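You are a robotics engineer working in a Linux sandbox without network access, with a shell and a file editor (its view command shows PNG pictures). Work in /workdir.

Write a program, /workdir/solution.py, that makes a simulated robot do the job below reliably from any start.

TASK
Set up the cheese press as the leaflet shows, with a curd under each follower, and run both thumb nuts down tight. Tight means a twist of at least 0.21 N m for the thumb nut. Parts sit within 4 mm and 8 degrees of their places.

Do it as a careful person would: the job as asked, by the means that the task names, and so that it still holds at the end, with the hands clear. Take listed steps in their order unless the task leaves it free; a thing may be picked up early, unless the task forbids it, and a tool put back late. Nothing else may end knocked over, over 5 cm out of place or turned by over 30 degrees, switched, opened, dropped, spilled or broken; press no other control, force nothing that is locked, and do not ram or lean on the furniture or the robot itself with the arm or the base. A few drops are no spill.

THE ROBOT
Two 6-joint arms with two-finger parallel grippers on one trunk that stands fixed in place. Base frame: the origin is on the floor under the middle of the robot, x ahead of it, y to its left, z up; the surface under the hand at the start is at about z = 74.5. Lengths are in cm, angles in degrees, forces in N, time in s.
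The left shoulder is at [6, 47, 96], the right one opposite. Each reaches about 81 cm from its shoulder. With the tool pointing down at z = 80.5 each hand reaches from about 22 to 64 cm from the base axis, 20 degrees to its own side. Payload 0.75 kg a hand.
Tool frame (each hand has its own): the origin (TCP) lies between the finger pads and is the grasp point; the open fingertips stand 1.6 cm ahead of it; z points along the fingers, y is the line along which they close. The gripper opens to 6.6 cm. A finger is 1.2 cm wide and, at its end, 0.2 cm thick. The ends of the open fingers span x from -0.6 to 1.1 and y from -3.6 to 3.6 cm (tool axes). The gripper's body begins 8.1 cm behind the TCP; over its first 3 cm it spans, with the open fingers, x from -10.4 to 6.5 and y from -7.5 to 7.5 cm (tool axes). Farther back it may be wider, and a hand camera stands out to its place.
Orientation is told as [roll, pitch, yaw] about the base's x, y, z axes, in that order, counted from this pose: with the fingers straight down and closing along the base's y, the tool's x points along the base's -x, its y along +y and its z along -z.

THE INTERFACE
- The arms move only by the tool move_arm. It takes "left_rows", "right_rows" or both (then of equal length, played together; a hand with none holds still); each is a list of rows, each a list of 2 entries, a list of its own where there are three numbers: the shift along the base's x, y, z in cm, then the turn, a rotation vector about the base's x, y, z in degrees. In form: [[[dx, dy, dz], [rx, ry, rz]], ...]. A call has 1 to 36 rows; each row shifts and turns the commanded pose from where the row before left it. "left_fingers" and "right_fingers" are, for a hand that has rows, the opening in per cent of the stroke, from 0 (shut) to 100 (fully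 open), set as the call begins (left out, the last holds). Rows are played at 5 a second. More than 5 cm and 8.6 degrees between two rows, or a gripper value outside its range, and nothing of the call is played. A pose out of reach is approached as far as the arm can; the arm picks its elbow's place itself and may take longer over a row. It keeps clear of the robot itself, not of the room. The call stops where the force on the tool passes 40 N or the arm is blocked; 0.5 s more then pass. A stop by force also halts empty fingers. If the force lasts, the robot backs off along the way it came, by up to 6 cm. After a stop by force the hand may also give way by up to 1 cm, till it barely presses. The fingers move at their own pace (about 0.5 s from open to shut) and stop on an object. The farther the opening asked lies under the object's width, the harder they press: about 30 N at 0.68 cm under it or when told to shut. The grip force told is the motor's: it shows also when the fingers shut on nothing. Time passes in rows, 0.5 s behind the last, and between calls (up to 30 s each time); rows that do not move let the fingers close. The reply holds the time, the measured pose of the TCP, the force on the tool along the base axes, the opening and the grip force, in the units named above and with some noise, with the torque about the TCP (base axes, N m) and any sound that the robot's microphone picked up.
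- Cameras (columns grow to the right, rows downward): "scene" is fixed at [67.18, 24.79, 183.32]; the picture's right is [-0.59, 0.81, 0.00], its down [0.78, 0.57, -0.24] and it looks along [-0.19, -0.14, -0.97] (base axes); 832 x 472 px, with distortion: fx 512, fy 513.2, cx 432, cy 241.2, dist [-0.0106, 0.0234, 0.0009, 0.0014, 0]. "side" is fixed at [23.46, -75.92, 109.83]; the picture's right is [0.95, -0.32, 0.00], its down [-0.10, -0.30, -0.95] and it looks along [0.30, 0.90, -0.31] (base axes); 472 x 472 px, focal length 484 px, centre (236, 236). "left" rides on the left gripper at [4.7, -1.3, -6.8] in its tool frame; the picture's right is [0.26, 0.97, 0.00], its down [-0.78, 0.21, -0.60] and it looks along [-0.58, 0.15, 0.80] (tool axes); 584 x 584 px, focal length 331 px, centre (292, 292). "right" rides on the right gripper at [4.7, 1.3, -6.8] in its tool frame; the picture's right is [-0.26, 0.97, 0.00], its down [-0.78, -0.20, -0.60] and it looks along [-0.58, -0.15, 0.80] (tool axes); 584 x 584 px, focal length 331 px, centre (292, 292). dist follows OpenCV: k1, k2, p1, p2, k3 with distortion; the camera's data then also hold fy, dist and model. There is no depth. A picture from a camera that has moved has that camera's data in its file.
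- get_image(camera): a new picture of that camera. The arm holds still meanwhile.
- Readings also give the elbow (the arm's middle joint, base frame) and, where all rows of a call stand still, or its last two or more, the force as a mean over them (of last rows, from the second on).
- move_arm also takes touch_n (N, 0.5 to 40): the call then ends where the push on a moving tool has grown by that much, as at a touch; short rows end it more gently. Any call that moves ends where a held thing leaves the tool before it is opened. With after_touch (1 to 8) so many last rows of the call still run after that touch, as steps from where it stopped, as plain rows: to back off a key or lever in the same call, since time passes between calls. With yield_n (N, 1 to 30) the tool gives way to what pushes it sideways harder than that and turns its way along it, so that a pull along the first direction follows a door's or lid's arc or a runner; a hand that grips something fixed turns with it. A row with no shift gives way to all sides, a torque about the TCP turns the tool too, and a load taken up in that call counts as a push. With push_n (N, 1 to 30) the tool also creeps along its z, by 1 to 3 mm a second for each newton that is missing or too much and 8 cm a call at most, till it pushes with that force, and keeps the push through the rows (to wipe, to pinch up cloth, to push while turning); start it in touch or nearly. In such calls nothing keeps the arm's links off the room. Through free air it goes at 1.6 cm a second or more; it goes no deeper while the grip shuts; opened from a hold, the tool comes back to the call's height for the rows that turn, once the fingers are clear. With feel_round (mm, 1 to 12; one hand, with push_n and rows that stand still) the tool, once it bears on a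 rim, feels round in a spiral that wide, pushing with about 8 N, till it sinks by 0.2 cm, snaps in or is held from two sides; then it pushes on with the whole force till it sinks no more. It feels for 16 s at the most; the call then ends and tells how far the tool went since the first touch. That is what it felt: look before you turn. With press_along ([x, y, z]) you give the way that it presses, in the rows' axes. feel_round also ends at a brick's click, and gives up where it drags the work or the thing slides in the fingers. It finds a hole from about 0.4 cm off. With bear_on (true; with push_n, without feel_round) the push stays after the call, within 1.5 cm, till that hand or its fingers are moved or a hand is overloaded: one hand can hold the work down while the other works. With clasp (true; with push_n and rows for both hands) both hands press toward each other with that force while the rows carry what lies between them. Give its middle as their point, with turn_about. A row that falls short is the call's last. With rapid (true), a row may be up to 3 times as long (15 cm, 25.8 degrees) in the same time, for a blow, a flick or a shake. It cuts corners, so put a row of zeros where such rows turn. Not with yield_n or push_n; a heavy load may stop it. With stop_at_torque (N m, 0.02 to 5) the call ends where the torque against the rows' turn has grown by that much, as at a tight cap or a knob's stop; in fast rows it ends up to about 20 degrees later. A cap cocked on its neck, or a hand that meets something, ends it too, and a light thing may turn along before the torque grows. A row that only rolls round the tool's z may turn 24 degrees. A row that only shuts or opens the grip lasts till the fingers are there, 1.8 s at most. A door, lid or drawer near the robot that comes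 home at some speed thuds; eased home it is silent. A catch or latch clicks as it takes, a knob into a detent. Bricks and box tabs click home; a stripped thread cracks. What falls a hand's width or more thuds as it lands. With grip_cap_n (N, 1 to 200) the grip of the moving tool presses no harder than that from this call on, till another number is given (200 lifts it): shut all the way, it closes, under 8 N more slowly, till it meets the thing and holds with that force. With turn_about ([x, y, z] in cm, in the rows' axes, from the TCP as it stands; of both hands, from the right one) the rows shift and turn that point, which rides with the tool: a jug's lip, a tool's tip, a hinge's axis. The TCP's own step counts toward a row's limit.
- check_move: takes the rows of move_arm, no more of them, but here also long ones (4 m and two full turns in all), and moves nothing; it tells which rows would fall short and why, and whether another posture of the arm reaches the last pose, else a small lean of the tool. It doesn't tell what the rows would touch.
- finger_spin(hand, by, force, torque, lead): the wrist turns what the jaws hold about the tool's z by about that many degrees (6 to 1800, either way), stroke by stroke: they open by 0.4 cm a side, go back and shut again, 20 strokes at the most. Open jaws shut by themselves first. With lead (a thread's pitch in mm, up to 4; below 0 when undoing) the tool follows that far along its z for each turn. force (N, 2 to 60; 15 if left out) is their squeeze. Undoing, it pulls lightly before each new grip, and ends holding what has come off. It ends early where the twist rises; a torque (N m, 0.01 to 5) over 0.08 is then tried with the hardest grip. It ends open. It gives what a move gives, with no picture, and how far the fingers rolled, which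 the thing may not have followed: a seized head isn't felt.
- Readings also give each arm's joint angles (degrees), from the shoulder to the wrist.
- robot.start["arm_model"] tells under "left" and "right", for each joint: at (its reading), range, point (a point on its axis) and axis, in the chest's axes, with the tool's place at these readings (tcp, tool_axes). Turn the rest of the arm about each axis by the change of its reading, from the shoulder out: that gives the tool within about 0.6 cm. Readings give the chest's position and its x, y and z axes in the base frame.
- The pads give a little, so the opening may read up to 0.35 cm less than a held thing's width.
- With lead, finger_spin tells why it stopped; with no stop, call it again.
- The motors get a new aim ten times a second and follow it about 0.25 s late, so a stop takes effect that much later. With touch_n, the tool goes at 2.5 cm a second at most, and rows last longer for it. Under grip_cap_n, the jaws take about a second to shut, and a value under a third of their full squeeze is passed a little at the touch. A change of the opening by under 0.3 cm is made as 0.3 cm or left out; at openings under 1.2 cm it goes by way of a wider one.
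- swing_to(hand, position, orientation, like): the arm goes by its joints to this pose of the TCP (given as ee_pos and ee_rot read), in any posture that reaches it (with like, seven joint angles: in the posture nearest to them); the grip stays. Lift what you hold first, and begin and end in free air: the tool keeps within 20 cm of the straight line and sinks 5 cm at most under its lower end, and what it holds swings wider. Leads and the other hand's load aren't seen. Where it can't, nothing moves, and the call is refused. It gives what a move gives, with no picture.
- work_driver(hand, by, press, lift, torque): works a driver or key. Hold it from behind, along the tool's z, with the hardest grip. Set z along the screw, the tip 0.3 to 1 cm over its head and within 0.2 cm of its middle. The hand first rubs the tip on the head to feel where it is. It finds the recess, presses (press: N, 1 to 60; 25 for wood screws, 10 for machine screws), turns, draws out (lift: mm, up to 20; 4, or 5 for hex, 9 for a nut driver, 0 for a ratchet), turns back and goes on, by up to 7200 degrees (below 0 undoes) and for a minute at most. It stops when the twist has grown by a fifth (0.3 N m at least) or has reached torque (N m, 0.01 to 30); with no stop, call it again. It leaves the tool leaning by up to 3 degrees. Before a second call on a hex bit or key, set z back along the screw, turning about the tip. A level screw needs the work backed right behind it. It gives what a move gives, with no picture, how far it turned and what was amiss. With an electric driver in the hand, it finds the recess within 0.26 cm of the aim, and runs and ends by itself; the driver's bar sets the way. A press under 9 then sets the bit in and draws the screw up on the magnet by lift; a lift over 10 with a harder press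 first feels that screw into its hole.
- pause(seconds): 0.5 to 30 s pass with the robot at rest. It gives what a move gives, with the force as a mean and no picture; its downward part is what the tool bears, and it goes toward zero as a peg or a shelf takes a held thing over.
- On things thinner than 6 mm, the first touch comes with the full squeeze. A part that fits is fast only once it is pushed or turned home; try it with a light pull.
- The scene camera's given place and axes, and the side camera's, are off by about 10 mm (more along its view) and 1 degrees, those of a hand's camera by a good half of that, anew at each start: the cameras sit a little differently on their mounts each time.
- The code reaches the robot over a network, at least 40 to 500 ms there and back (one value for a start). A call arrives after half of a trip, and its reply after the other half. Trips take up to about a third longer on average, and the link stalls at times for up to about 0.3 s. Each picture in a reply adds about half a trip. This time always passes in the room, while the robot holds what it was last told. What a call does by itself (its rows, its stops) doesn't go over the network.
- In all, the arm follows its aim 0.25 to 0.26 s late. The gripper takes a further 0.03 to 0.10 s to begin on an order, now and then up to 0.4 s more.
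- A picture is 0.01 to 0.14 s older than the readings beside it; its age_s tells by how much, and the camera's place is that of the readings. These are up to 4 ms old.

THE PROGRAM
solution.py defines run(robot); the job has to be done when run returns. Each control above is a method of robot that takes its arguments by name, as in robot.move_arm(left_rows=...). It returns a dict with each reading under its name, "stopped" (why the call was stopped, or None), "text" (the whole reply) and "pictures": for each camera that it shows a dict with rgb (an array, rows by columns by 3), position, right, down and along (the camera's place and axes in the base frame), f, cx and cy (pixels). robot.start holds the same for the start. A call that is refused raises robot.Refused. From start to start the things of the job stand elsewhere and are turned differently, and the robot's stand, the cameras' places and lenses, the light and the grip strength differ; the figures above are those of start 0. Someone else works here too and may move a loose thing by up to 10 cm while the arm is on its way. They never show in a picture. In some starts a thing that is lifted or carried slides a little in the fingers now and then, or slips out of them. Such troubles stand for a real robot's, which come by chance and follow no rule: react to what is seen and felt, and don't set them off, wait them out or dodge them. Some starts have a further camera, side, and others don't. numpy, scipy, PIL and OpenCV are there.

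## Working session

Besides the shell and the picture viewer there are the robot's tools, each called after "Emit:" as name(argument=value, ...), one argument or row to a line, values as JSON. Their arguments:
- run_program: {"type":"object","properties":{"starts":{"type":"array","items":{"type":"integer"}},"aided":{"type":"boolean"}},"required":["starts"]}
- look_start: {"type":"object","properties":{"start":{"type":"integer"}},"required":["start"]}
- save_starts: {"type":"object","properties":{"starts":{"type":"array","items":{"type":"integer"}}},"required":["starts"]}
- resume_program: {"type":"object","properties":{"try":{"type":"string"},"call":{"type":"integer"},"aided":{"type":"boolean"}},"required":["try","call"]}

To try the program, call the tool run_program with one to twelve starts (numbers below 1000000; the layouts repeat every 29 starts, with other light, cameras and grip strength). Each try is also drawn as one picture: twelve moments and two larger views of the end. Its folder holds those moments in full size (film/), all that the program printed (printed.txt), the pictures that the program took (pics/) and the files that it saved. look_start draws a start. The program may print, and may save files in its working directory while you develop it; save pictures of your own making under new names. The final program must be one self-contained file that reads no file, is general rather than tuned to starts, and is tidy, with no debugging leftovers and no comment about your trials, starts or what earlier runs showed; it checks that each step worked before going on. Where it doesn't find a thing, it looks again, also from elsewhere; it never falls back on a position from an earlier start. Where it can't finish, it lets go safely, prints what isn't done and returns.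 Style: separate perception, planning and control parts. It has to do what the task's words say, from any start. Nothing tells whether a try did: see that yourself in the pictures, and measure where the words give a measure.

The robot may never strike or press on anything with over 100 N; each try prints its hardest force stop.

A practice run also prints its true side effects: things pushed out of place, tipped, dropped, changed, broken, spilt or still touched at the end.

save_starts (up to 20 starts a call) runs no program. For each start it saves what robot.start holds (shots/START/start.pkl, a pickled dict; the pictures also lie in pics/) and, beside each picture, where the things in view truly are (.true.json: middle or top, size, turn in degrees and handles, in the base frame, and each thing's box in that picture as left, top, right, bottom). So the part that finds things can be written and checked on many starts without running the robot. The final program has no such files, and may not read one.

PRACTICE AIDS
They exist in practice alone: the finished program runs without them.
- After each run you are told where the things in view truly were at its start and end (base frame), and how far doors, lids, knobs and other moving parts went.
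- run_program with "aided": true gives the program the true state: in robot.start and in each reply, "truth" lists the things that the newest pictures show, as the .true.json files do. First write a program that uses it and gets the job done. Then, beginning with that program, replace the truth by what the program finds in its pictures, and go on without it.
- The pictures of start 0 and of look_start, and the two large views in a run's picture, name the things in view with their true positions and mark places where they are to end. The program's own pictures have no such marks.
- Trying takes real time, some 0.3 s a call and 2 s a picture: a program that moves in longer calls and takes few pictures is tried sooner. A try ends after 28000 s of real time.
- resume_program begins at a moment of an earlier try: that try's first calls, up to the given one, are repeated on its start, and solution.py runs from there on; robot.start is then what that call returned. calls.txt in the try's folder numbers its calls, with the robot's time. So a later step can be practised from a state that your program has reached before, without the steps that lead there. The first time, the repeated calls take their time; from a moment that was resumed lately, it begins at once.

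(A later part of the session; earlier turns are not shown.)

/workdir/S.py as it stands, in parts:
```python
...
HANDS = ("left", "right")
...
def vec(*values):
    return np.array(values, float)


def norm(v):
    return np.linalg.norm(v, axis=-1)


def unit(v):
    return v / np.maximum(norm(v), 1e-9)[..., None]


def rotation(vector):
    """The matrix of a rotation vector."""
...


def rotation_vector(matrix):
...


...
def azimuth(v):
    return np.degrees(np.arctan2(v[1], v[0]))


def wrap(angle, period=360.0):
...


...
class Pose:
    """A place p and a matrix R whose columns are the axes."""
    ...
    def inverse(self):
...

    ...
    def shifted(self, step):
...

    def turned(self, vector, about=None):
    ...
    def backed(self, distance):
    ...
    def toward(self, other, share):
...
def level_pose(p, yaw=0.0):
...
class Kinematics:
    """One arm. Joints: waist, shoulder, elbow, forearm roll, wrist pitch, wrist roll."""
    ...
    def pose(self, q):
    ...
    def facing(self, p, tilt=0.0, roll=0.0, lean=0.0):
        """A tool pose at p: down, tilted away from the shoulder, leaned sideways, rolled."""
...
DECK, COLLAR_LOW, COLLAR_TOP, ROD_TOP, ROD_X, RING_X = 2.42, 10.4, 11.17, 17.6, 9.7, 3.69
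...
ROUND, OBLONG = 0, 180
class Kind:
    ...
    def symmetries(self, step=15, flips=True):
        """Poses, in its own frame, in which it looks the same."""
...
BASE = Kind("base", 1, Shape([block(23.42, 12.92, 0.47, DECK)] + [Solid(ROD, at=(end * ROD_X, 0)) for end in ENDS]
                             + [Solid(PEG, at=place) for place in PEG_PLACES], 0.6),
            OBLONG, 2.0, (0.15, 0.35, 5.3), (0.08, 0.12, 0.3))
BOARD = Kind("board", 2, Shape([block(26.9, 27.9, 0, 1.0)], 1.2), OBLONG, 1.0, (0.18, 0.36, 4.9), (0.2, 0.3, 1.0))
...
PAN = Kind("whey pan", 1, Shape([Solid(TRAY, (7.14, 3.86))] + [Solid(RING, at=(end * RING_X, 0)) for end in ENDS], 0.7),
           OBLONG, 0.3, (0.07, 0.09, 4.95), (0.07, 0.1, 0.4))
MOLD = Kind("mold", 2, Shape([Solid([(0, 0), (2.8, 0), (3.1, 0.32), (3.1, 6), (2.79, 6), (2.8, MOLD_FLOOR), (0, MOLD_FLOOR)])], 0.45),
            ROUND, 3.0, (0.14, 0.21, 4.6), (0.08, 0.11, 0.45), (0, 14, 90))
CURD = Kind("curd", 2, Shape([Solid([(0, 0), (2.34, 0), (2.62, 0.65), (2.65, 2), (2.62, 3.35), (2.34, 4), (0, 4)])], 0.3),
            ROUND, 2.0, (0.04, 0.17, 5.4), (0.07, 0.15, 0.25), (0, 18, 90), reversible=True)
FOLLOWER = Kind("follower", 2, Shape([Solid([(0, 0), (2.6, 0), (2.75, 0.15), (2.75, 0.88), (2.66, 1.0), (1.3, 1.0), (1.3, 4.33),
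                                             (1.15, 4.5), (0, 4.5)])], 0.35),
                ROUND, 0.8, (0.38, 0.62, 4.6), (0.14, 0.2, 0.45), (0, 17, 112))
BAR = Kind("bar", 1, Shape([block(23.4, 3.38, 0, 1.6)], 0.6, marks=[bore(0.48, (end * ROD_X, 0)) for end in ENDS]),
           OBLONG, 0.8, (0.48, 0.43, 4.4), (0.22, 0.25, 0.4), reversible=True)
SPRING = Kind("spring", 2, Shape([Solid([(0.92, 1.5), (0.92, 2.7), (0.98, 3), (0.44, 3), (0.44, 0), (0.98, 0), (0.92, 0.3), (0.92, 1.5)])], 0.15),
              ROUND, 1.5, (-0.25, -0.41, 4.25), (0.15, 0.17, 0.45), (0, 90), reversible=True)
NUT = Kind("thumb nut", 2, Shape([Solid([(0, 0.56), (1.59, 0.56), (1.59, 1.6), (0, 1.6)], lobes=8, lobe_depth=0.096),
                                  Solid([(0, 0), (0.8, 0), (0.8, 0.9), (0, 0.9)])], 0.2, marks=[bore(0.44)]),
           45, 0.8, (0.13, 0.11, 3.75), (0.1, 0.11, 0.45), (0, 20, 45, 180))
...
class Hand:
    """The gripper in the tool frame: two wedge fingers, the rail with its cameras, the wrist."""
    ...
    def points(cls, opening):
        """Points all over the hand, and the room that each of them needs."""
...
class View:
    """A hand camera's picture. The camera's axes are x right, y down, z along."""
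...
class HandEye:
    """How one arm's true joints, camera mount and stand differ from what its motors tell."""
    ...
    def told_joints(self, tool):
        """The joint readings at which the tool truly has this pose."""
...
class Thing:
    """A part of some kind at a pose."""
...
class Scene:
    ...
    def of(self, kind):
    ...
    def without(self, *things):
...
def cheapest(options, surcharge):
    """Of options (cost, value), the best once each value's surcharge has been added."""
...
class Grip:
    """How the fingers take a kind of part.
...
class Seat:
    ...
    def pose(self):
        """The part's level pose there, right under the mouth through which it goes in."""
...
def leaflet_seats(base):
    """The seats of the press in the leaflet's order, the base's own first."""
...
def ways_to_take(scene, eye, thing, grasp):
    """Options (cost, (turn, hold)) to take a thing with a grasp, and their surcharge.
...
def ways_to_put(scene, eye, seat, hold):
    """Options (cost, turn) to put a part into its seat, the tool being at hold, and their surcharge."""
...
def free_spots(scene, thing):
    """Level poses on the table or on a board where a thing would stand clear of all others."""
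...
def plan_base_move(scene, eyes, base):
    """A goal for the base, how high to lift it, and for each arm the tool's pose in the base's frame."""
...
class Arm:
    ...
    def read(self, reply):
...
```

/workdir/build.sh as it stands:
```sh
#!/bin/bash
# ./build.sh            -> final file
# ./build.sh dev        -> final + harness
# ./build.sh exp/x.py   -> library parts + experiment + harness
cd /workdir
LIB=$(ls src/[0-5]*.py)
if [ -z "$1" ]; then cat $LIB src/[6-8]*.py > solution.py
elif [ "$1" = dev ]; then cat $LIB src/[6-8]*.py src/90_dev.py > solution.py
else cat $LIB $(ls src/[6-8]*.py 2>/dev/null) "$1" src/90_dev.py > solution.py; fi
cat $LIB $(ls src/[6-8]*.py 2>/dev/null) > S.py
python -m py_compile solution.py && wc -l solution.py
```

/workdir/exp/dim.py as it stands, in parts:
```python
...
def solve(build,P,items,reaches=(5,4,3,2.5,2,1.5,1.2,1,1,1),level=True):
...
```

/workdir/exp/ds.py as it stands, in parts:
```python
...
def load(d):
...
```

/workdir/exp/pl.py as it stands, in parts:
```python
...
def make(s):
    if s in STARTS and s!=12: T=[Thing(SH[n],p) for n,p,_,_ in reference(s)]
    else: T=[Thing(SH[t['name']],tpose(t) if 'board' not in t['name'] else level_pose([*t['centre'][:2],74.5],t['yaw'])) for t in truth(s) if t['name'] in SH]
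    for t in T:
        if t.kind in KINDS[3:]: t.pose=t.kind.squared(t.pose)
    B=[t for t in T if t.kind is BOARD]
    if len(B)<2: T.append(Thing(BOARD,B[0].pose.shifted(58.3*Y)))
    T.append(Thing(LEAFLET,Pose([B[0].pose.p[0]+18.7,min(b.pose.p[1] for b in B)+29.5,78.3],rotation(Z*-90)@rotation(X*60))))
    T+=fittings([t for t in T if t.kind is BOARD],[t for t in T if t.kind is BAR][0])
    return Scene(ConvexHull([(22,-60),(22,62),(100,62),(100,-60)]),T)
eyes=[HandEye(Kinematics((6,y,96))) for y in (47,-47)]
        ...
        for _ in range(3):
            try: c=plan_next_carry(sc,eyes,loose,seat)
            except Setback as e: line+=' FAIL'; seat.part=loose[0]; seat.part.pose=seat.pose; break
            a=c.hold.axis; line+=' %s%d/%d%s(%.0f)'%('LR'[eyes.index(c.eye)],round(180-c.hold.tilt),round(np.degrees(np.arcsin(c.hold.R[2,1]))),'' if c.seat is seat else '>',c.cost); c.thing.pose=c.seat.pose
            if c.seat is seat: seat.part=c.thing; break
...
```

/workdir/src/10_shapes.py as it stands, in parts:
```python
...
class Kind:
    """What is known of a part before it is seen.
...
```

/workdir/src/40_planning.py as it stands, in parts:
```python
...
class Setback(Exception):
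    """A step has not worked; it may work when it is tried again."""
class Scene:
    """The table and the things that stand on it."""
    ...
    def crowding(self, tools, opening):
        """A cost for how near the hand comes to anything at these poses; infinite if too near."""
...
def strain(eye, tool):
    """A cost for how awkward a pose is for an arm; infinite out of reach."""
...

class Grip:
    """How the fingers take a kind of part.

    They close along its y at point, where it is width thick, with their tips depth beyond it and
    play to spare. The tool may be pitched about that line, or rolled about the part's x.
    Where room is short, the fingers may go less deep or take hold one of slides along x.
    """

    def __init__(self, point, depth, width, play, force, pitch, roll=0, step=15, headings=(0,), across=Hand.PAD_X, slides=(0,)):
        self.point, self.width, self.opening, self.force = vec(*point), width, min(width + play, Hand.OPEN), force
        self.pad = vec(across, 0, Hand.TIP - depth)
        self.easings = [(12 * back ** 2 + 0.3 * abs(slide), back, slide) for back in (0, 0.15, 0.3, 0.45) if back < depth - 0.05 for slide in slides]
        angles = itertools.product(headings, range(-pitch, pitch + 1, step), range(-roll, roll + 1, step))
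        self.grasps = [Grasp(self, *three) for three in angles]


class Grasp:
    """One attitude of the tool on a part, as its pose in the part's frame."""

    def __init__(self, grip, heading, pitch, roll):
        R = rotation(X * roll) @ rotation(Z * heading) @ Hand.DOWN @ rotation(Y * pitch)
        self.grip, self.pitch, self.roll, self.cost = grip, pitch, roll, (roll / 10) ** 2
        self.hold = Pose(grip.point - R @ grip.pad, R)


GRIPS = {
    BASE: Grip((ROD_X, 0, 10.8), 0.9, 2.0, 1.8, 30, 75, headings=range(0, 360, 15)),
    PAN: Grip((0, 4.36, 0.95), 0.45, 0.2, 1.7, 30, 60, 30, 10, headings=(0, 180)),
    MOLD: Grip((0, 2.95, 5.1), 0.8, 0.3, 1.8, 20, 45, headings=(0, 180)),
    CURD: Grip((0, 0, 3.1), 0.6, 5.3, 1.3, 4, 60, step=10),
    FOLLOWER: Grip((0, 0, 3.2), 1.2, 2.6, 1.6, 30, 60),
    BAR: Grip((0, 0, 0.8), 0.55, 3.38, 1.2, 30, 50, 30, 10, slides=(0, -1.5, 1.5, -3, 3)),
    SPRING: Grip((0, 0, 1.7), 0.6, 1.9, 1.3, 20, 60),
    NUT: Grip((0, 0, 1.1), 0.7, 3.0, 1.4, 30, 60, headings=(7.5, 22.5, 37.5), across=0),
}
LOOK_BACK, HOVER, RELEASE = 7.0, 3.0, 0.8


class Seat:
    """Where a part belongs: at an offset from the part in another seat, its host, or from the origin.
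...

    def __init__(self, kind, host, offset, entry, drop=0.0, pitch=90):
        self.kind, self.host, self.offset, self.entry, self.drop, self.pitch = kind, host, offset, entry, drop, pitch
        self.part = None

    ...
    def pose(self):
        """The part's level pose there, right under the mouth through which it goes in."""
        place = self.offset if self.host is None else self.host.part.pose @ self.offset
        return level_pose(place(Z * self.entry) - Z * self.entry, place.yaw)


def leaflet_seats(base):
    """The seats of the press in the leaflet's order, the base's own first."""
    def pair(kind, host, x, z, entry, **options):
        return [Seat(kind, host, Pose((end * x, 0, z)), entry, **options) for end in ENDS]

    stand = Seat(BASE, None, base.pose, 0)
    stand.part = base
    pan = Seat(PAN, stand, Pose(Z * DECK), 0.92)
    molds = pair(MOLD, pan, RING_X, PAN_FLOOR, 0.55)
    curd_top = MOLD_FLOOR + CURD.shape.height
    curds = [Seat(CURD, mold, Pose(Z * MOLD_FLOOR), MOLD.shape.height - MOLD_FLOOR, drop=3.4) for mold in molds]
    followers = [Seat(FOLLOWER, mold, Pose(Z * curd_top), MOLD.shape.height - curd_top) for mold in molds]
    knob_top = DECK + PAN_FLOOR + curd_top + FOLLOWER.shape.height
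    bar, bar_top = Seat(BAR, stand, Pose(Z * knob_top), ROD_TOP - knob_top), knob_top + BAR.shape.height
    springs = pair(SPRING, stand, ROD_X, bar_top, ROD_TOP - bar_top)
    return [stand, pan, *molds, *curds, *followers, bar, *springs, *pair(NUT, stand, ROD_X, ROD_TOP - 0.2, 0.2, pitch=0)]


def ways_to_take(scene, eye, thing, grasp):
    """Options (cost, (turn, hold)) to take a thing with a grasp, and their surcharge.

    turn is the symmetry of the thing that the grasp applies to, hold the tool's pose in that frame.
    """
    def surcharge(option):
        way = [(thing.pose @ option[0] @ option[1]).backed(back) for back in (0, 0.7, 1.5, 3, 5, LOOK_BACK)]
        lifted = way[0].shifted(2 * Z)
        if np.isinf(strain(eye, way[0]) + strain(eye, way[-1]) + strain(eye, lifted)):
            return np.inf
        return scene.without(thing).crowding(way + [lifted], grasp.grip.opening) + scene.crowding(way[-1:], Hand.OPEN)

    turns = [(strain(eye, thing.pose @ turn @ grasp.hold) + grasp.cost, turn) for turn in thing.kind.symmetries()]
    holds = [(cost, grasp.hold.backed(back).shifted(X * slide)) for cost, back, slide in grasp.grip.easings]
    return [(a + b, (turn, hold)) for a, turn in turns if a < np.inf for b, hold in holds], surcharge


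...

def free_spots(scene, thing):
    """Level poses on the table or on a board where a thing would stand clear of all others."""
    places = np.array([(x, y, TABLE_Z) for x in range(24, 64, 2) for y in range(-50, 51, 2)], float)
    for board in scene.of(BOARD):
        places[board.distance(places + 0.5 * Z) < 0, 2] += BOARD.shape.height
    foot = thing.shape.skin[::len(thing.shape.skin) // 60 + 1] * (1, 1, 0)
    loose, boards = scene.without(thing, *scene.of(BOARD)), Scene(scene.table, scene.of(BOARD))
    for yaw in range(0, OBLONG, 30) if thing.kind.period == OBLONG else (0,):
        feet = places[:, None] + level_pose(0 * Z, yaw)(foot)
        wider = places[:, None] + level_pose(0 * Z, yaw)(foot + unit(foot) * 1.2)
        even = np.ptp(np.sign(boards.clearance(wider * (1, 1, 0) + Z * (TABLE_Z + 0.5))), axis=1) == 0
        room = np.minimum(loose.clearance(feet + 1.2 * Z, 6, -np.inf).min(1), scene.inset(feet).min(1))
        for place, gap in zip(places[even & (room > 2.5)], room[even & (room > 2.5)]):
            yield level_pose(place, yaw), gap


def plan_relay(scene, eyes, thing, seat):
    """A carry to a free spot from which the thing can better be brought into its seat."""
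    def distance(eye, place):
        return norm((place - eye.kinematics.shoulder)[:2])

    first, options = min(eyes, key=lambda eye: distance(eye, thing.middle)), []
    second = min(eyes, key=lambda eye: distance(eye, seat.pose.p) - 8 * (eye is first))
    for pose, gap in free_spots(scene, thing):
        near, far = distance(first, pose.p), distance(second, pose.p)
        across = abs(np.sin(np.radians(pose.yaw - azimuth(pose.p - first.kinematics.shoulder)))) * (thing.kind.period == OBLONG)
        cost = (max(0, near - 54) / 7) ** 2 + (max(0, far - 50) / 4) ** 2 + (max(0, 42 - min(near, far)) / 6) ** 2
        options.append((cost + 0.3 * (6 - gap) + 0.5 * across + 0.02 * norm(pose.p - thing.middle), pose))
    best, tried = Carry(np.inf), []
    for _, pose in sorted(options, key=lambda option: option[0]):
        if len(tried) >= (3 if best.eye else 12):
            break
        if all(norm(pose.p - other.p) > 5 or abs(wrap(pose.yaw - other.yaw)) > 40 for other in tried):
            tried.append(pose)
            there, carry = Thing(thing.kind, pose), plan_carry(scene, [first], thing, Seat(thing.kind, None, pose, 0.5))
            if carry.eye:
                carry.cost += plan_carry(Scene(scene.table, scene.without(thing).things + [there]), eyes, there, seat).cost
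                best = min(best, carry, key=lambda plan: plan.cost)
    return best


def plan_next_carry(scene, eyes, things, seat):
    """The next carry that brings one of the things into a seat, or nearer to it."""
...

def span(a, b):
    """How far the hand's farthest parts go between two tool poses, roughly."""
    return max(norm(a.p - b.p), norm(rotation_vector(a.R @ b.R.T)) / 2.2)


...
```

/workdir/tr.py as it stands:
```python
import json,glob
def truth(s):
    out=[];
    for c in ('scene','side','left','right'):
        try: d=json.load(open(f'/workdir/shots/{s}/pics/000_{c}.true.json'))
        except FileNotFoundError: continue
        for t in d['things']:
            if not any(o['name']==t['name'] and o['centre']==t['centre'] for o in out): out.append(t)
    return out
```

```bash
cd /workdir; export OMP_NUM_THREADS=1; cat > exp/c3.py <<'E'
from pl import *
for s in map(int,sys.argv[1:]):
    sc=make(s); base=sc.of(BASE)[0]; base.pose=plan_base_move(sc,eyes,base)[0]; seats=leaflet_seats(base)
    for seat in seats[1:8]:
        seat.part=[t for t in sc.of(seat.kind) if all(t is not o.part for o in seats)][0]; seat.part.pose=seat.pose
    t=sc.of(BAR)[0]; e=eyes[1]
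    print(s,t.middle,t.pose.R[:,0],t.pose.R[:,2],'spots',len(list(free_spots(sc,t))))
    for slide in (0,3,-3,6,-6,9,-9):
        g=Grip((slide,0,.8),.55,3.38,1.2,30,60,50,10); R=[]
        for gr in g.grasps:
            o,su=ways_to_take(sc,e,t,gr); o=[x for x in o if np.trace(x[1][0].R)>2.9]
            c,w=cheapest(o,su)
            if w: R.append((round(c,1),gr.pitch,gr.roll,round(180-(t.pose@w[0]@w[1]).tilt),round(cheapest(*ways_to_put(sc.without(t),e,seats[8],w[1]))[0],1)))
        print('  ',slide,sorted(R)[:4])
E
(python exp/c3.py 10 13 > v/p1.txt & python exp/c3.py 23 26 > v/p2.txt; wait); cat v/p1.txt v/p2.txt | sed 's/np.float64//g'
```

```text
10 [ 69.6  -20.74  76.63] [ 0.62  0.78 -0.07] [ 0.3  -0.16  0.94] spots 972
   0 [((4.0), -50, -10, 47, inf), (6.2, -40, -20, 36, inf), ((7.1), -50, -20, 46, inf), ((12.6), -30, -30, 28, inf)]
   3 [((14.0), -50, -30, 47, inf)]
   -3 [(3.0, -40, -10, 37, inf), ((3.9), -50, -10, 47, inf), ((4.2), -50, 0, 49, inf), (5.4, -30, -20, 26, inf)]
   6 []
   -6 [(2.3, -30, -10, 28, (1.9)), (2.8, -40, -10, 37, (3.3)), ((3.1), -40, 0, 40, 3.1), (3.9, -50, -10, 47, (5.4))]
   9 []
   -9 [(1.5, -30, 0, 32, 1.7), (2.0, -30, -10, 28, (1.9)), (2.0, -20, -10, 19, 0.9), (2.1, -40, 0, 40, 3.1)]
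13 [ 69.05 -27.81  76.66] [ 0.54  0.84 -0.06] [ 0.36 -0.17  0.92] spots 502
   0 [((5.0), -50, -10, 48, inf), (6.0, -40, -20, 37, inf), ((6.9), -50, -20, 47, inf), ((10.3), -30, -30, 27, inf)]
   3 [((7.3), -50, -20, 47, inf), (11.0, -40, -30, 37, inf), ((12.3), -50, -30, 47, inf), ((18.4), -30, -40, 31, (4.6))]
   -3 [(3.2, -40, -10, 38, inf), ((3.7), -50, 0, 51, inf), (4.0, -50, -10, 48, inf), ((5.3), -30, -20, 27, inf)]
   6 [((18.7), -40, -40, 40, (7.4)), ((28.8), -30, -50, 37, 6.3)]
   -6 [(2.7, -30, -10, 29, (2.0)), (2.9, -40, -10, 38, inf), ((4.0), -50, -10, 48, (7.4)), (4.8, -20, -20, 17, inf)]
   9 []
   -9 [(2.1, -30, -10, 29, (2.0)), (2.5, -20, -10, 21, 0.9), (2.9, -40, -10, 38, inf), ((3.2), -40, 0, 42, 3.1)]
23 [ 68.62 -24.64  76.34] [ 0.37 -0.92 -0.08] [ 0.09 -0.05  0.99] spots 623
   0 []
   3 []
   -3 []
   6 []
   -6 [((13.1), -10, 30, 27, inf), ((13.1), 0, 30, 27, inf)]
   9 []
   -9 [(11.1, 0, 30, 27, inf), (11.2, -10, 30, 27, inf), ((11.5), 10, 30, 30, inf), ((12.7), -20, 30, 30, inf)]
26 [ 68.3 -32.4  76. ] [ 0. -1.  0.] [0. 0. 1.] spots 569
   0 []
   3 []
   -3 []
   6 [((2.3), 10, 10, 14, (1.1)), ((2.5), 20, 10, 22, (1.5)), ((2.6), 0, 10, 10, 1.1), ((5.6), 10, 20, 22, (3.6))]
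   -6 []
   9 [(2.0, 0, 10, 10, 1.0), (2.0, 10, 10, 14, 1.1), (2.5, 20, 10, 22, 1.4), (2.6, -10, 10, 14, 1.3)]
   -9 []
```

```bash
cd /workdir; export OMP_NUM_THREADS=1; python - <<'E'
f='src/40_planning.py'
s=open(f).read()
a=s.index('class Grip:'); b=s.index('LOOK_BACK, HOVER')
s=s[:a]+'''class Grip:
    """How the fingers take a kind of part.

    They close along its y at point, where it is width thick, with their tips depth beyond it and
    play to spare. The tool may be pitched about that line and, less safely, be rolled about the
    part's x or take hold one of slides along it.
    """

    def __init__(self, point, depth, width, play, force, pitch, roll=0, step=15, headings=(0,), across=Hand.PAD_X, slides=(0,)):
        self.point, self.depth, self.width, self.force = vec(*point), depth, width, force
        self.opening, self.pad = min(width + play, Hand.OPEN), vec(across, 0, Hand.TIP - depth)
        choices = itertools.product(headings, range(-pitch, pitch + 1, step), range(-roll, roll + 1, 5), slides)
        self.grasps = sorted((Grasp(self, *four) for four in choices), key=lambda grasp: grasp.risk)


class Grasp:
    """One attitude of the tool on a part. Its holds are (cost, the tool's pose in the part's frame)."""

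    def __init__(self, grip, heading, pitch, roll, slide):
        R = rotation(X * roll) @ rotation(Z * heading) @ Hand.DOWN @ rotation(Y * pitch)
        self.pitch, self.risk = pitch, (roll / 12) ** 2 + (slide / 3) ** 2
        self.hold = Pose(grip.point + X * slide - R @ grip.pad, R)
        overlap = grip.depth + min(0, 0.5 - grip.width / 2 * np.sin(np.radians(abs(roll))))
        self.holds = [(12 * (min(grip.depth, 0.6) - min(overlap - back, 0.6)) ** 2 + abs(back), self.hold.backed(back))
                      for back in np.arange(-0.6, 0.5, 0.15) if 0.05 < overlap - back < grip.depth + 0.01]


GRIPS = {
    BASE: Grip((ROD_X, 0, 10.8), 0.9, 2.0, 1.8, 30, 75, headings=range(0, 360, 15)),
    PAN: Grip((0, 4.36, 0.95), 0.45, 0.2, 1.7, 30, 60, 30, 10, headings=(0, 180)),
    MOLD: Grip((0, 2.95, 5.1), 0.8, 0.3, 1.8, 20, 45, headings=(0, 180)),
    CURD: Grip((0, 0, 3.1), 0.6, 5.3, 1.3, 4, 60, step=10),
    FOLLOWER: Grip((0, 0, 3.2), 1.2, 2.6, 1.6, 30, 60),
    BAR: Grip((0, 0, 0.8), 0.55, 3.38, 1.2, 30, 50, 45, 10, slides=(0, -2, 2, -4, 4, -6, 6, -7.5, 7.5, -9, 9)),
    SPRING: Grip((0, 0, 1.7), 0.6, 1.9, 1.3, 20, 60),
    NUT: Grip((0, 0, 1.1), 0.7, 3.0, 1.4, 30, 60, headings=(7.5, 22.5, 37.5), across=0),
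}
'''+s[b:]
a=s.index('def ways_to_take'); b=s.index('def free_spots')
s=s[:a]+'''class Take:
    """A way for the arm with this eye to take a thing: hold is the tool's pose in the frame thing.pose @ turn."""

    def __init__(self, cost, eye, thing, turn, hold, pitch, risk):
        self.cost, self.eye, self.thing, self.turn, self.hold, self.pitch, self.risk = cost, eye, thing, turn, hold, pitch, risk

    @property
    def tool(self):
        return self.thing.pose @ self.turn @ self.hold


def find_takes(scene, eyes, thing, spread=8):
    """For each grasp the best way to take a thing, as far as it costs at most spread more than the best of all."""
    def surcharge(take):
        way = [take.tool.backed(back) for back in (0, 0.7, 1.5, 3, 5, LOOK_BACK)]
        lifted = way[0].shifted(2 * Z)
        if np.isinf(strain(take.eye, way[0]) + strain(take.eye, way[-1]) + strain(take.eye, lifted)):
            return np.inf
        return scene.without(thing).crowding(way + [lifted], grip.opening) + scene.crowding(way[-1:], Hand.OPEN)

    grip, turns, takes, limit = GRIPS[thing.kind], thing.kind.symmetries(), [], np.inf
    for grasp, eye in itertools.product(grip.grasps, [eye for eye in eyes if norm(thing.middle - eye.kinematics.shoulder) < 88]):
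        if grasp.risk < limit:
            costs = [grasp.risk + strain(eye, thing.pose @ turn @ grasp.hold) for turn in turns]
            cost, take = cheapest([(a + b, Take(0, eye, thing, turn, hold, grasp.pitch, grasp.risk))
                                   for a, turn in zip(costs, turns) for b, hold in grasp.holds if a + b < limit], surcharge)
            if take:
                take.cost, limit = cost, min(limit, cost + spread)
                takes.append(take)
    return [take for take in takes if take.cost < limit]


class Carry:
    """A plan: a take, a seat, and the tool's pose in the seat's frame once the part is in it."""

    def __init__(self, cost, take=None, seat=None, turn=None):
        self.cost, self.take, self.seat, self.turn = cost, take, seat, turn


def plan_direct(scene, takes, seat):
    """The easiest carry that brings a thing straight into a seat."""
    def surcharge(option):
        take, turn = option
        last = (seat.pose @ turn @ take.hold).shifted(Z * seat.drop)
        way = [last.shifted(Z * up) for up in np.linspace(0, seat.entry - seat.drop + HOVER, 6)]
        away = [last.backed(back) for back in (2, 4, LOOK_BACK)]
        if np.isinf(strain(take.eye, last) + strain(take.eye, way[-1]) + strain(take.eye, away[-1])):
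            return np.inf
        return scene.without(take.thing).crowding(way + away, GRIPS[seat.kind].width + RELEASE)

    at_entry, turns = seat.pose.shifted(Z * seat.entry), seat.kind.symmetries(flips=False)
    cost, option = cheapest([(take.cost + (2 * take.risk if seat.host else 0) + 1.5 * strain(take.eye, at_entry @ turn @ take.hold), (take, turn))
                             for take in takes if abs(take.pitch) <= seat.pitch for turn in turns], surcharge)
    return Carry(cost, option[0], seat, option[1]) if option else Carry(cost)


'''+s[b:]
a=s.index('def plan_relay'); b=s.index('def span')
s=s[:a]+'''def plan_relay(scene, eyes, takes, seat):
    """A carry to a free spot from which the thing can better be brought into its seat."""
    def distance(eye, place):
        return norm((place - eye.kinematics.shoulder)[:2])

    def spot(take, pose):
        drop = max(0, 0.2 - take.hold(Hand.points(GRIPS[seat.kind].width + RELEASE)[0])[:, 2].min())
        return Seat(seat.kind, None, pose, drop + 0.5, drop)

    takes = sorted(takes, key=lambda take: take.cost)[:12]
    first, thing, options = takes[0].eye, takes[0].thing, []
    second = min(eyes, key=lambda eye: distance(eye, seat.pose.p) - 8 * (eye is first))
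    for pose, gap in free_spots(scene, thing):
        near, far = distance(first, pose.p), distance(second, pose.p)
        across = abs(np.sin(np.radians(pose.yaw - azimuth(pose.p - first.kinematics.shoulder)))) * (thing.kind.period == OBLONG)
        cost = (max(0, near - 54) / 7) ** 2 + (max(0, far - 50) / 4) ** 2 + (max(0, 42 - min(near, far)) / 6) ** 2
        options.append((cost + 0.3 * (6 - gap) + 0.5 * across + 0.02 * norm(pose.p - thing.middle), pose))
    best, tried = Carry(np.inf), []
    for _, pose in sorted(options, key=lambda option: option[0]):
        if len(tried) >= (4 if best.take else 15):
            break
        if all(norm(pose.p - other.p) > 5 or abs(wrap(pose.yaw - other.yaw)) > 40 for other in tried):
            tried.append(pose)
            carry = min((plan_direct(scene, [take], spot(take, pose)) for take in takes), key=lambda plan: plan.cost)
            if carry.cost < best.cost:
                there = Thing(thing.kind, pose)
                later = Scene(scene.table, scene.without(thing).things + [there])
                carry.cost += plan_direct(later, find_takes(later, eyes, there, 3), seat).cost
                best = min(best, carry, key=lambda plan: plan.cost)
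    return best


def plan_carry(scene, eyes, choices, seat):
    """The next carry that brings a thing into a seat, or nearer to it. choices: for each thing its takes."""
    best = plan_direct(scene, [take for takes in choices for take in takes], seat)
    for takes in filter(None, choices):
        if best.cost > min(take.cost for take in takes) + 7:
            relay = plan_relay(scene, eyes, takes, seat)
            relay.cost += 5
            best = min(best, relay, key=lambda plan: plan.cost)
    if best.take is None:
        raise Setback(f"no arm can bring a {seat.kind.name} to its place")
    return best


'''+s[b:]
s=s.replace('"""A plan: a take, a seat, and the tool\'s pose in the seat\'s frame once the part is in it."""','"""A plan: a take, a seat, and the symmetry turn in which the part goes into it."""')
open(f,'w').write(s)
s=open('exp/pl.py').read()
s=s.replace('plan_next_carry(sc,eyes,loose,seat)','plan_carry(sc,eyes,[find_takes(sc,eyes,t) for t in loose],seat)')
s=s.replace("a=c.hold.axis; line+=' %s%d/%d%s(%.0f)'%('LR'[eyes.index(c.eye)],round(180-c.hold.tilt),round(np.degrees(np.arcsin(c.hold.R[2,1]))),","k=c.take; c.thing=k.thing; line+=' %s%d/%d%s%s(%.0f)'%('LR'[eyes.index(k.eye)],k.pitch,round(np.degrees(np.arcsin(k.hold.R[2,1]))),'@%.0f'%k.hold.p[0] if seat.kind is BAR else '',")
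s=s.replace("    B=[t for t in T if t.kind is BOARD]","    if s==26: b=[t for t in T if t.kind is BAR][0]; b.pose=b.pose.turned(Y*27,b.middle)\n    B=[t for t in T if t.kind is BOARD]")
open('exp/pl.py','w').write(s)
E
./build.sh exp/e7.py; (python exp/pl.py 4 10 13 14 > v/p1.txt & python exp/pl.py 23 26 27 9 > v/p2.txt; wait); cat v/p1.txt v/p2.txt; python - <<'E'
from tr import truth
import numpy as np
for s in range(29):
    T=truth(s); print(s,[(t['name'].split()[-1],t['centre'],t['tilt'],t['yaw']) for t in T if t['tilt']>3])
E
```

```text
1485 solution.py
4 goal [31.  6.] yaw 90 lift 2.5 | whe L10/-10(3) mol L0(1) mol L0(0) cur R-20(1) cur R-10(1) fol R-15(1) fol R0(0) bar R-10/-10@0(5) spr L0(0) spr L-60(9) thu R-15>(7) L0(1) thu R0(0) t22
10 goal [31.  5.] yaw -84 lift 2.5 | whe L0/-5(1) mol L15(0) mol L0(0) cur R-10(1) cur R-20(2) fol R-15(1) fol R0(1) bar R-40/-10@-2>(13) L0@0(0) spr L0(0) spr L-15(1) thu FAIL thu R0(0) t43
13 goal [32.  0.] yaw 83 lift 2.5 | whe L-10/10(3) mol L0(0) mol L-15(1) cur R-10(0) cur R50(7) fol R0(0) fol R-15(1) bar R-40/-10@-2>(13) R0@0(0) spr L-30(3) spr L0(0) thu R0(0) thu R-15>(7) L0(1) t25
14 goal [34.  6.] yaw 62 lift 2.5 | whe L0/-5(1) mol L0(0) mol L0(0) cur R0(3) cur R-20(2) fol R0(2) fol R-30(2) bar R-20/-15@-0(8) spr L0(0) spr L45(8) thu R0(0) thu R-45>(9) L0(0) t27
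23 goal [31.  2.] yaw -87 lift 2.5 | whe L0/-5(1) mol L0(1) mol L0(0) cur R-10(0) cur R-10(0) fol R-15(1) fol R0(0) bar R0/25@-7>(21) R-10@0(0) spr L0(0) spr L-60(9) thu R15>(8) L0(1) thu R0(3) t36
26 goal [31.  2.] yaw -90 lift 2.5 | whe L0/5(1) mol L0(1) mol L0(0) cur R-10(0) cur R0(0) fol R-15(1) fol R0(0) bar R-10/-35@-7>(26) R-10@0(0) spr L0(0) spr L-15(1) thu R15>(7) L0(1) thu R0(0) t33
27 goal [31.  4.] yaw 90 lift 2.5 | whe L0/-5(1) mol L0(0) mol L0(1) cur R-10(0) cur R-10(1) fol R0(0) fol R-15(1) bar R-10/-10@0(4) spr L45(6) spr L45(7) thu R0(0) thu R-15>(7) L0(1) t22
9 goal [31.  2.] yaw -88 lift 2.5 | whe L-20/-5(3) mol L0(0) mol L0(1) cur R-10(0) cur R30(3) fol R0(0) fol R-15(1) bar R-10/-10@0(4) spr L-15(1) spr L15(1) thu R0(0) thu R-15>(7) L0(1) t19
0 [('follower', [36.8, -17.6, 77.3], 15, 173.0)]
1 [('mold', [51.2, 49.0, 78.2], 16, 93.0), ('follower', [38.3, -14.8, 77.5], 23, 165.0), ('nut', [37.5, -27.9, 75.7], 32, -91.0)]
2 [('mold', [49.4, 49.5, 78.1], 13, -158.0), ('bar', [66.0, -32.8, 76.8], 7, 99.0), ('nut', [51.0, -38.3, 75.8], 43, -179.0), ('nut', [44.5, -38.6, 75.5], 15, 23.0)]
3 [('nut', [55.0, -38.4, 75.8], 42, 70.0)]
4 [('pan', [68.3, 37.4, 76.2], 8, 104.0), ('bar', [65.9, -34.7, 76.5], 6, 101.0), ('spring', [36.8, 26.3, 75.4], 90, 95.0)]
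5 [('mold', [55.0, 49.7, 78.2], 15, 80.0), ('follower', [37.7, -17.2, 77.5], 20, -25.0), ('nut', [38.0, -30.2, 75.7], 38, -94.0)]
6 [('follower', [37.1, -28.1, 77.3], 13, -4.0)]
7 [('mold', [57.9, 39.4, 78.1], 15, -2.0), ('nut', [54.9, -48.4, 75.8], 44, 109.0)]
8 [('follower', [37.2, -15.5, 77.3], 13, -137.0), ('nut', [52.2, -38.0, 75.8], 44, 142.0), ('nut', [37.8, -32.5, 75.7], 38, 118.0)]
9 [('follower', [41.5, -13.1, 77.3], 13, 102.0), ('bar', [69.2, -34.2, 76.8], 7, 85.0)]
10 [('mold', [48.0, 58.9, 78.2], 16, -113.0), ('bar', [68.9, -20.6, 76.6], 20, -129.0)]
11 [('follower', [38.3, -14.3, 77.5], 20, -134.0)]
12 [('nut', [43.9, -38.5, 75.8], 45, 140.0)]
13 [('pan', [67.9, 39.5, 76.2], 9, -80.0), ('curd', [64.1, -9.6, 77.3], 25, -142.0), ('follower', [37.3, -25.1, 77.3], 14, -24.0), ('bar', [68.8, -27.8, 76.6], 24, 57.0)]
14 [('follower', [37.8, -9.0, 77.3], 14, 13.0), ('spring', [44.9, 27.9, 75.4], 90, -2.0), ('nut', [44.3, -27.8, 75.8], 46, -168.0)]
15 [('mold', [48.7, 38.7, 78.3], 18, 21.0), ('nut', [58.8, -48.6, 75.7], 39, -48.0)]
16 [('follower', [36.6, -8.6, 77.2], 12, -29.0)]
17 [('pan', [68.8, 36.2, 76.2], 6, 27.0), ('follower', [37.1, -12.9, 77.3], 13, -136.0), ('curd', [57.3, -38.6, 77.2], 22, 168.0)]
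18 [('nut', [68.7, -31.6, 75.5], 14, 83.0)]
19 [('mold', [57.8, 49.9, 78.0], 12, -147.0), ('nut', [38.6, -34.0, 75.8], 43, -125.0)]
20 [('mold', [54.0, 49.7, 78.1], 13, -99.0), ('follower', [36.8, -18.1, 77.2], 12, -44.0), ('nut', [59.0, -38.2, 75.9], 51, -9.0), ('nut', [38.6, -33.6, 75.8], 42, 101.0)]
21 [('nut', [50.2, -38.7, 75.5], 14, -171.0)]
22 [('spring', [48.9, 12.4, 75.4], 90, 168.0)]
23 [('bar', [68.3, -24.1, 76.4], 6, -67.0), ('spring', [62.2, 23.0, 75.4], 90, 4.0), ('nut', [52.5, -33.4, 75.8], 44, -110.0)]
24 [('spring', [59.6, 49.8, 75.4], 90, 3.0)]
25 []
26 [('bar', [68.3, -32.4, 76.0], 27, -90.0)]
27 [('spring', [52.2, 22.6, 75.4], 90, -175.0), ('spring', [43.2, 23.0, 75.4], 90, 3.0)]
28 []
```

```bash
cd /workdir; export OMP_NUM_THREADS=1; python - <<'E'
def sub(f,a,b,n=1):
    s=open(f).read(); assert a in s,(f,a); open(f,'w').write(s.replace(a,b,n))
f='src/40_planning.py'
sub(f,'''The tool
    may be pitched by pitch at most.''','''The tool
    may lean by lean at most.''')
sub(f,'drop=0.0, pitch=90):','drop=0.0, lean=90):')
sub(f,'self.drop, self.pitch = kind, host, offset, entry, drop, pitch','self.drop, self.lean = kind, host, offset, entry, drop, lean')
sub(f,'pitch=0)]','lean=6)]')
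sub(f,'''        return level_pose(place(Z * self.entry) - Z * self.entry, place.yaw)
''','''        return level_pose(place(Z * self.entry) - Z * self.entry, place.yaw)

    def release(self, hold):
        """How high above its place the part is let go, so that the fingers stay off a bare top."""
        lowest = hold(Hand.points(GRIPS[self.kind].width + RELEASE)[0])[:, 2].min()
        return self.drop if self.host else max(0, 0.2 - lowest)
''')
sub(f,'self.pitch, self.risk = pitch, (roll / 12) ** 2 + (slide / 3) ** 2','self.risk = (roll / 12) ** 2 + (slide / 3) ** 2')
sub(f,'''turn, hold, pitch, risk):
        self.cost, self.eye, self.thing, self.turn, self.hold, self.pitch, self.risk = cost, eye, thing, turn, hold, pitch, risk''','''turn, hold, risk):
        self.cost, self.eye, self.thing, self.turn, self.hold, self.risk = cost, eye, thing, turn, hold, risk''')
sub(f,'hold, grasp.pitch, grasp.risk))','hold, grasp.risk))')
sub(f,'''        last = (seat.pose @ turn @ take.hold).shifted(Z * seat.drop)
        way = [last.shifted(Z * up) for up in np.linspace(0, seat.entry - seat.drop + HOVER, 6)]
        away = [last.backed(back) for back in (2, 4, LOOK_BACK)]
        if np.isinf(strain(take.eye, last) +''','''        way = [(seat.pose @ turn @ take.hold).shifted(Z * up) for up in np.linspace(seat.release(take.hold), seat.entry + HOVER, 6)]
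        away = [way[0].backed(back) for back in (2, 4, LOOK_BACK)]
        if np.isinf(strain(take.eye, way[0]) +''')
sub(f,'if abs(take.pitch) <= seat.pitch for','if 180 - take.hold.tilt <= seat.lean for')
sub(f,'''    def spot(take, pose):
        drop = max(0, 0.2 - take.hold(Hand.points(GRIPS[seat.kind].width + RELEASE)[0])[:, 2].min())
        return Seat(seat.kind, None, pose, drop + 0.5, drop)

    takes = sorted(takes, key=lambda take: take.cost)[:12]
''','''    takes = sorted(takes, key=lambda take: take.cost)[:20]
''')
sub(f,'''            carry = min((plan_direct(scene, [take], spot(take, pose)) for take in takes), key=lambda plan: plan.cost)
''','''            carry = plan_direct(scene, takes, Seat(seat.kind, None, pose, 0.5))
''')
sub(f,'(max(0, far - 50) / 4) ** 2','(max(0, far - 50) / (4 if seat.lean > 20 else 2.5)) ** 2')
s=open(f).read()+'''

STATIONS = ((32, 20, 98, 0, 0, 0), (27, 0, 98, 0, -52, 0), (36, 0, 98, 0, 137, 0), (40, 16, 98, 5, -50, 0), (50, 18, 99, 10, -85, 0),
            (50, 22, 99, 28, 50, 10), (57, 27, 98, 10, -10, -15), (59, 40, 98, 8, 60, 0), (55, 54, 99, 3, 90, 10),
            (44, 54, 98, 0, 20, 18), (34, 44, 102, -8, 10, -15), (42, 36, 108, 15, 55, 0), (47, 34, 98, -12, -25, 0))


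def survey_poses(kinematics, lap):
    """Tool poses from which an arm's camera sees its half of the table; each lap has others.

    The right arm is half a lap ahead of the left, so that the two stay apart.
    """
    side, dice = np.sign(kinematics.shoulder[1]), np.random.default_rng(lap)
    stations = np.array(STATIONS, float) + (lap > 0) * dice.uniform((-3, -3, 0, 0, -25, -6), (1, 3, 2, 8, 15, 6), (len(STATIONS), 6))
    stations = np.roll(stations * (1, side, 1, 1, side, side), 0 if side > 0 else -7, axis=0)
    return [kinematics.facing(station[:3], *station[3:]) for station in stations]


def rest_pose(kinematics):
    """Where a hand waits, out of the other's way."""
    return kinematics.facing(vec(33, kinematics.shoulder[1], 101))
'''
open(f,'w').write(s)
open('src/10_shapes.py','a').write('''

GRIPPER = Kind("hand", 2, Hand.SHAPE, 360)
''')
sub('exp/pl.py','k.pitch,','round(180-k.hold.tilt),')
E
cat > src/50_control.py <<'E'


# ======================================================================================
# CONTROL: the arms, and the skills made of their moves
# ======================================================================================

class Arm:
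    """One arm: what it reads, where it truly is, and the commands that its friction asks for."""

    STICTION = vec(0.2, 0.95, 0.5, 0.5, 0.3, 0.25)
    SHOULDER = np.eye(6)[1]

    def __init__(self, hand, start):
        self.hand = hand
        self.kinematics = Kinematics((6, 47 if hand == "left" else -47, 96))
        self.eye = HandEye(self.kinematics)
        self.load = self.hold = None
        self.read(start)
        self.command = self.kinematics.pose(self.told)
        self.lead_up, self.lead_down = self.STICTION.copy(), -self.STICTION

    def read(self, reply):
        R = Rotation.from_euler("xyz", reply[self.hand + "_ee_rot"], degrees=True).as_matrix()
        self.told = self.kinematics.joints(Pose(reply[self.hand + "_ee_pos"], R @ Hand.DOWN))
        self.opening = reply[self.hand + "_width"]
        if self.load:
            self.load.pose = self.tool @ self.hold.inverse()

    @property
    def tool(self):
        return self.eye.tool(self.told)

    def commands(self, path):
        """Commanded poses for a path of joint readings: each joint that moves is led by its friction."""
        lead = np.clip(self.kinematics.joints(self.command) - self.told, *self.resting_leads())
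        poses = []
        for before, q in zip([self.told] + path, path):
            lead = np.where(q - before > 0.01, self.lead_up, np.where(q - before < -0.01, self.lead_down, lead))
            poses.append(self.kinematics.pose(q + lead))
        return poses

    def resting_leads(self):
        """The leads between which the joints stay where they are."""
        middle, half = (self.lead_up + self.lead_down) / 2, np.abs(self.lead_up - self.lead_down) / 2
        return middle - 0.4 * half, middle + 0.4 * half

    def rows(self, poses):
        rows = []
        for pose in poses:
            shift, turn = pose.p - self.command.p, rotation_vector(pose.R @ self.command.R.T)
            parts = int(max(norm(shift) / 4.9, norm(turn) / 8.4)) + 1
            rows += [[(shift / parts).tolist(), (turn / parts).tolist()]] * parts
            self.command = pose
        return rows

    def learn_friction(self, before, way):
        """Takes the lag that a free move has left as the lead of the next."""
        lag = self.kinematics.joints(self.command) - self.told
        moved = (self.told - before) * np.sign(way) > 0.1
        up, down = way > 0.01, way < -0.01
        change = np.where(moved & up, lag - self.lead_up, 0) + np.where(moved & down, lag - self.lead_down, 0)
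        self.lead_up += change * np.where(up, 0.7, 0.5)
        self.lead_down += change * np.where(down, 0.7, 0.5)
        self.lead_up = np.where(~moved & (way > 0.08), np.maximum(self.lead_up, lag - 0.02), self.lead_up)
        self.lead_down = np.where(~moved & (way < -0.08), np.minimum(self.lead_down, lag + 0.02), self.lead_down)

    def line(self, goal, step=2.5):
        """Joint readings along a straight way that starts and ends gently."""
        return [self.eye.told_joints(self.tool.toward(goal, share)) for share in eased(span(self.tool, goal) / step)]

    def through(self, stations, step):
        """Joint readings along a route, slowing down at each of its stations."""
        return [a + share * (b - a) for a, b in zip(stations, stations[1:])
                for share in eased(max(span(self.eye.tool(a), self.eye.tool(b)), np.abs(b - a).max() / 2.2) / step)]

    def miss(self, q, goal, points):
        """How far points of the tool and its attitude are off at q. Up and down count less."""
        tool = self.eye.tool(q)
        sinking = unit(self.eye.tool(q + self.SHOULDER)(points) - tool(points))
        off = tool(points) - goal(points)
        off -= 0.7 * sinking * np.sum(off * sinking, axis=1, keepdims=True)
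        return np.r_[off.ravel() / len(points) ** 0.5, 0.025 * rotation_vector(tool.R @ goal.R.T)]

    def nudge(self, goal, points):
        """The step toward a near goal that promises most, given that each joint that moves lands a little off."""
        now = self.miss(self.told, goal, points)
        slopes = np.array([(self.miss(self.told + 0.1 * e, goal, points) - now) / 0.1 for e in np.eye(6)]).T
        options = []
        for chosen in itertools.product((0, 1), repeat=6):
            J = slopes * chosen
            step = -np.linalg.solve(J.T @ J + 1e-4 * np.eye(6), J.T @ now)
            options.append((np.sum((now + J @ step) ** 2) + np.sum((0.11 * J) ** 2) + 2e-4 * sum(chosen), step))
        return min(options, key=lambda option: option[0])[1]


def eased(length):
    """Shares of a way, length steps long at full speed, that starts and ends gently."""
    shares = np.linspace(0, 1, int(1.25 * length) + 3)[1:]
    return 0.5 * shares + 0.5 * shares ** 2 * (3 - 2 * shares)


class Rig:
    """Both arms and the calls to the robot."""

    STILL = [[0, 0, 0], [0, 0, 0]]

    def __init__(self, robot):
        self.robot, self.reply = robot, robot.start
        self.arms = [Arm(hand, robot.start) for hand in HANDS]
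        self.eyes = [arm.eye for arm in self.arms]

    def call(self, name, **arguments):
        self.reply = getattr(self.robot, name)(**arguments)
        for arm in self.arms:
            arm.read(self.reply)
        return self.reply

    def play(self, paths, free=True, **options):
        """Moves arms along paths of joint readings; free says that they touch nothing."""
        before = {arm: arm.told for arm in paths}
        rows = {arm: arm.rows(arm.commands(path)) for arm, path in paths.items()}
        length = max(len(own) for own in rows.values())
        for first in range(0, length, 36):
            part = {arm.hand + "_rows": (own + [self.STILL] * (length - len(own)))[first:first + 36] for arm, own in rows.items()}
            stopped = self.call("move_arm", **part, **options)["stopped"]
            if stopped:
                for arm in paths:
                    arm.command = arm.kinematics.pose(arm.told)
                raise Setback(f"a move was stopped: {stopped}")
        for arm, path in paths.items() if free else ():
            last_leg = path[-1] - ([before[arm]] + path)[max(0, len(path) - 4)]
            arm.learn_friction(before[arm], np.where(last_leg * (path[-1] - before[arm]) > 0, last_leg, 0))

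    def anchor(self, arm):
        """Names the commanded pose outright, as rows only tell its changes."""
        arm.command = arm.kinematics.pose(arm.told + np.mean(arm.resting_leads(), axis=0))
        angles = Rotation.from_matrix(arm.command.R @ Hand.DOWN).as_euler("xyz", degrees=True)
        joints = self.reply[arm.hand + "_joint angles"]
        self.call("swing_to", hand=arm.hand, position=arm.command.p.tolist(), orientation=angles.tolist(), like=joints)

    def move(self, arm, goal, step=2.0, **options):
        self.play({arm: arm.line(goal, step)}, **options)

    def settle(self, arm, goal, points, tolerance):
        """Nudges an arm until points of its tool are where they would be at the goal."""
        for _ in range(6):
            step = arm.nudge(goal, points)
            if norm(arm.miss(arm.told, goal, points)[:-3]) < tolerance or not step.any():
                break
            self.play({arm: [arm.told + step]})

    def fingers(self, arms, opening, force=200):
        """Sets the opening of the hands; 0 shuts them with that force."""
        arguments = {arm.hand + "_rows": [self.STILL] for arm in arms}
        arguments.update({arm.hand + "_fingers": float(min(100 * opening / Hand.OPEN, 100)) for arm in arms})
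        self.call("move_arm", **arguments, grip_cap_n=force)

    def look(self, arm):
        picture = self.call("get_image", camera=arm.hand)["pictures"][arm.hand]
        return View(picture, arm.eye, arm.told, arm.opening)
E
python - <<'E'
import pickle
st,log=pickle.load(open('/workdir/runs/012_start0/log.pkl','rb'))
for n,k,o in log:
    if n=='get_image': print(o.keys()); print(o['text'][:600]); break
for n,k,o in log:
    if n=='move_arm' and any('fingers' in x for x in k): print(k,o['text'][:900]); break
E
```

```text
dict_keys(['stopped', 'text', 'taken', 'truth', 'pictures'])
taken
{'left_rows': [[[0, 0, 0], [0, 0, 0]]], 'left_fingers': 83.33333333333334} time: 225.8
left_ee_pos: [30.58, 37.57, 100.37]
left_ee_rot: [-0.7, -5.0, -21.3]
left_contact_force: [0.7, 0.8, 0.2]
left_mean force: [0.35, 0.41, -0.74]
left_moment: [-0.09, -0.08, -0.04]
left_width: 5.5
left_finger_force: 0.1
left_joint angles: [20.4, -20.3, 0.0, 121.7, 0.8, 73.6, -1.2]
left_elbow: [1.52, 48.72, 126.2]
right_ee_pos: [31.1, -37.85, 100.45]
right_ee_rot: [-1.6, -2.7, 22.7]
right_contact_force: [8.6, 4.2, 0.5]
right_mean force: [7.89, 3.61, 1.22]
right_moment: [0.1, -0.19, 0.05]
right_width: 6.59
right_finger_force: 0.1
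right_joint angles: [21.2, -18.0, 0.0, 119.5, -1.6, 75.8, -1.2]
right_elbow: [2.6, -48.3, 126.42]
left joints allow a turn about the tool's z of: [170.0, -170.0]
chest position: [0.01, 0.01, 96.0]
chest axes: [[1.0, 0.0, 0.0], [0.0, 1.0, 0.0], [0.0, 0.0, 1.0]]
```

```bash
cd /workdir; export OMP_NUM_THREADS=1; cat > exp/c4.py <<'E'
from ds import *
st,log=pickle.load(open('/workdir/runs/012_start0/log.pkl','rb'))
print({k:v for k,v in st['pictures']['left'].items()})
def tool(o,h): return Pose(o[h+'_ee_pos'],Rotation.from_euler('xyz',o[h+'_ee_rot'],degrees=True).as_matrix()@Hand.DOWN)
def cam(p): return Pose(p['position'],Rotation.from_matrix(np.array([p['right'],p['down'],p['along']]).T).as_matrix())
M={h:tool(st,h).inverse()@cam(st['pictures'][h]) for h in HANDS}
last=st; D=[]
for n,k,o in log:
    if n=='get_image':
        h=k['camera']; m=tool(last,h).inverse()@cam(o['pictures'][h]); D.append(np.r_[m.p-M[h].p,rotation_vector(m.R@M[h].R.T),o['pictures'][h].get('age_s',0)])
    else: last=o
D=np.array(D); print(D[:14]); print(D.mean(0),D.std(0),np.abs(D).max(0))
E
python exp/c4.py
```

```text
{'position': array([ 21.82,  10.3 , 114.96]), 'right': array([-0.26,  0.97,  0.01]), 'down': array([0.78, 0.2 , 0.59]), 'along': array([ 0.57,  0.16, -0.8 ]), 'f': 330.7, 'cx': 292.0, 'cy': 292.0, 'age_s': 0.044}
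[[ 0.03 -0.04  0.    0.02 -0.09  0.07  0.04]
 [-0.03  0.01  0.01 -0.07  0.02  0.04  0.04]
 [ 0.01 -0.01 -0.02 -0.05 -0.08 -0.12  0.04]
 [-0.07  0.04  0.04  0.03 -0.09  0.54  0.04]
 [-0.04  0.01 -0.01 -0.14 -0.03  0.    0.04]
 [-0.05  0.04  0.01 -0.06 -0.08  0.17  0.05]
 [ 0.01 -0.05 -0.03 -0.   -0.07  0.07  0.02]
 [-0.03  0.08  0.27  0.02 -0.18 -0.16  0.04]
 [-0.   -0.06 -0.06  0.01 -0.16 -0.03  0.01]
 [-0.04 -0.04  0.04 -0.17 -0.17 -0.05  0.03]
 [ 0.01 -0.1  -0.01 -0.01 -0.21  0.01  0.01]
 [-0.08  0.02  0.02 -0.21  0.01  0.01  0.05]
 [ 0.03 -0.03  0.01  0.02 -0.11 -0.09  0.03]
 [ 0.02  0.04  0.07 -0.12  0.1   0.21  0.03]]
[-0.03 -0.02  0.01 -0.08 -0.04  0.03  0.03] [0.04 0.05 0.04 0.08 0.1  0.1  0.01] [0.14 0.13 0.27 0.28 0.26 0.54 0.05]
```

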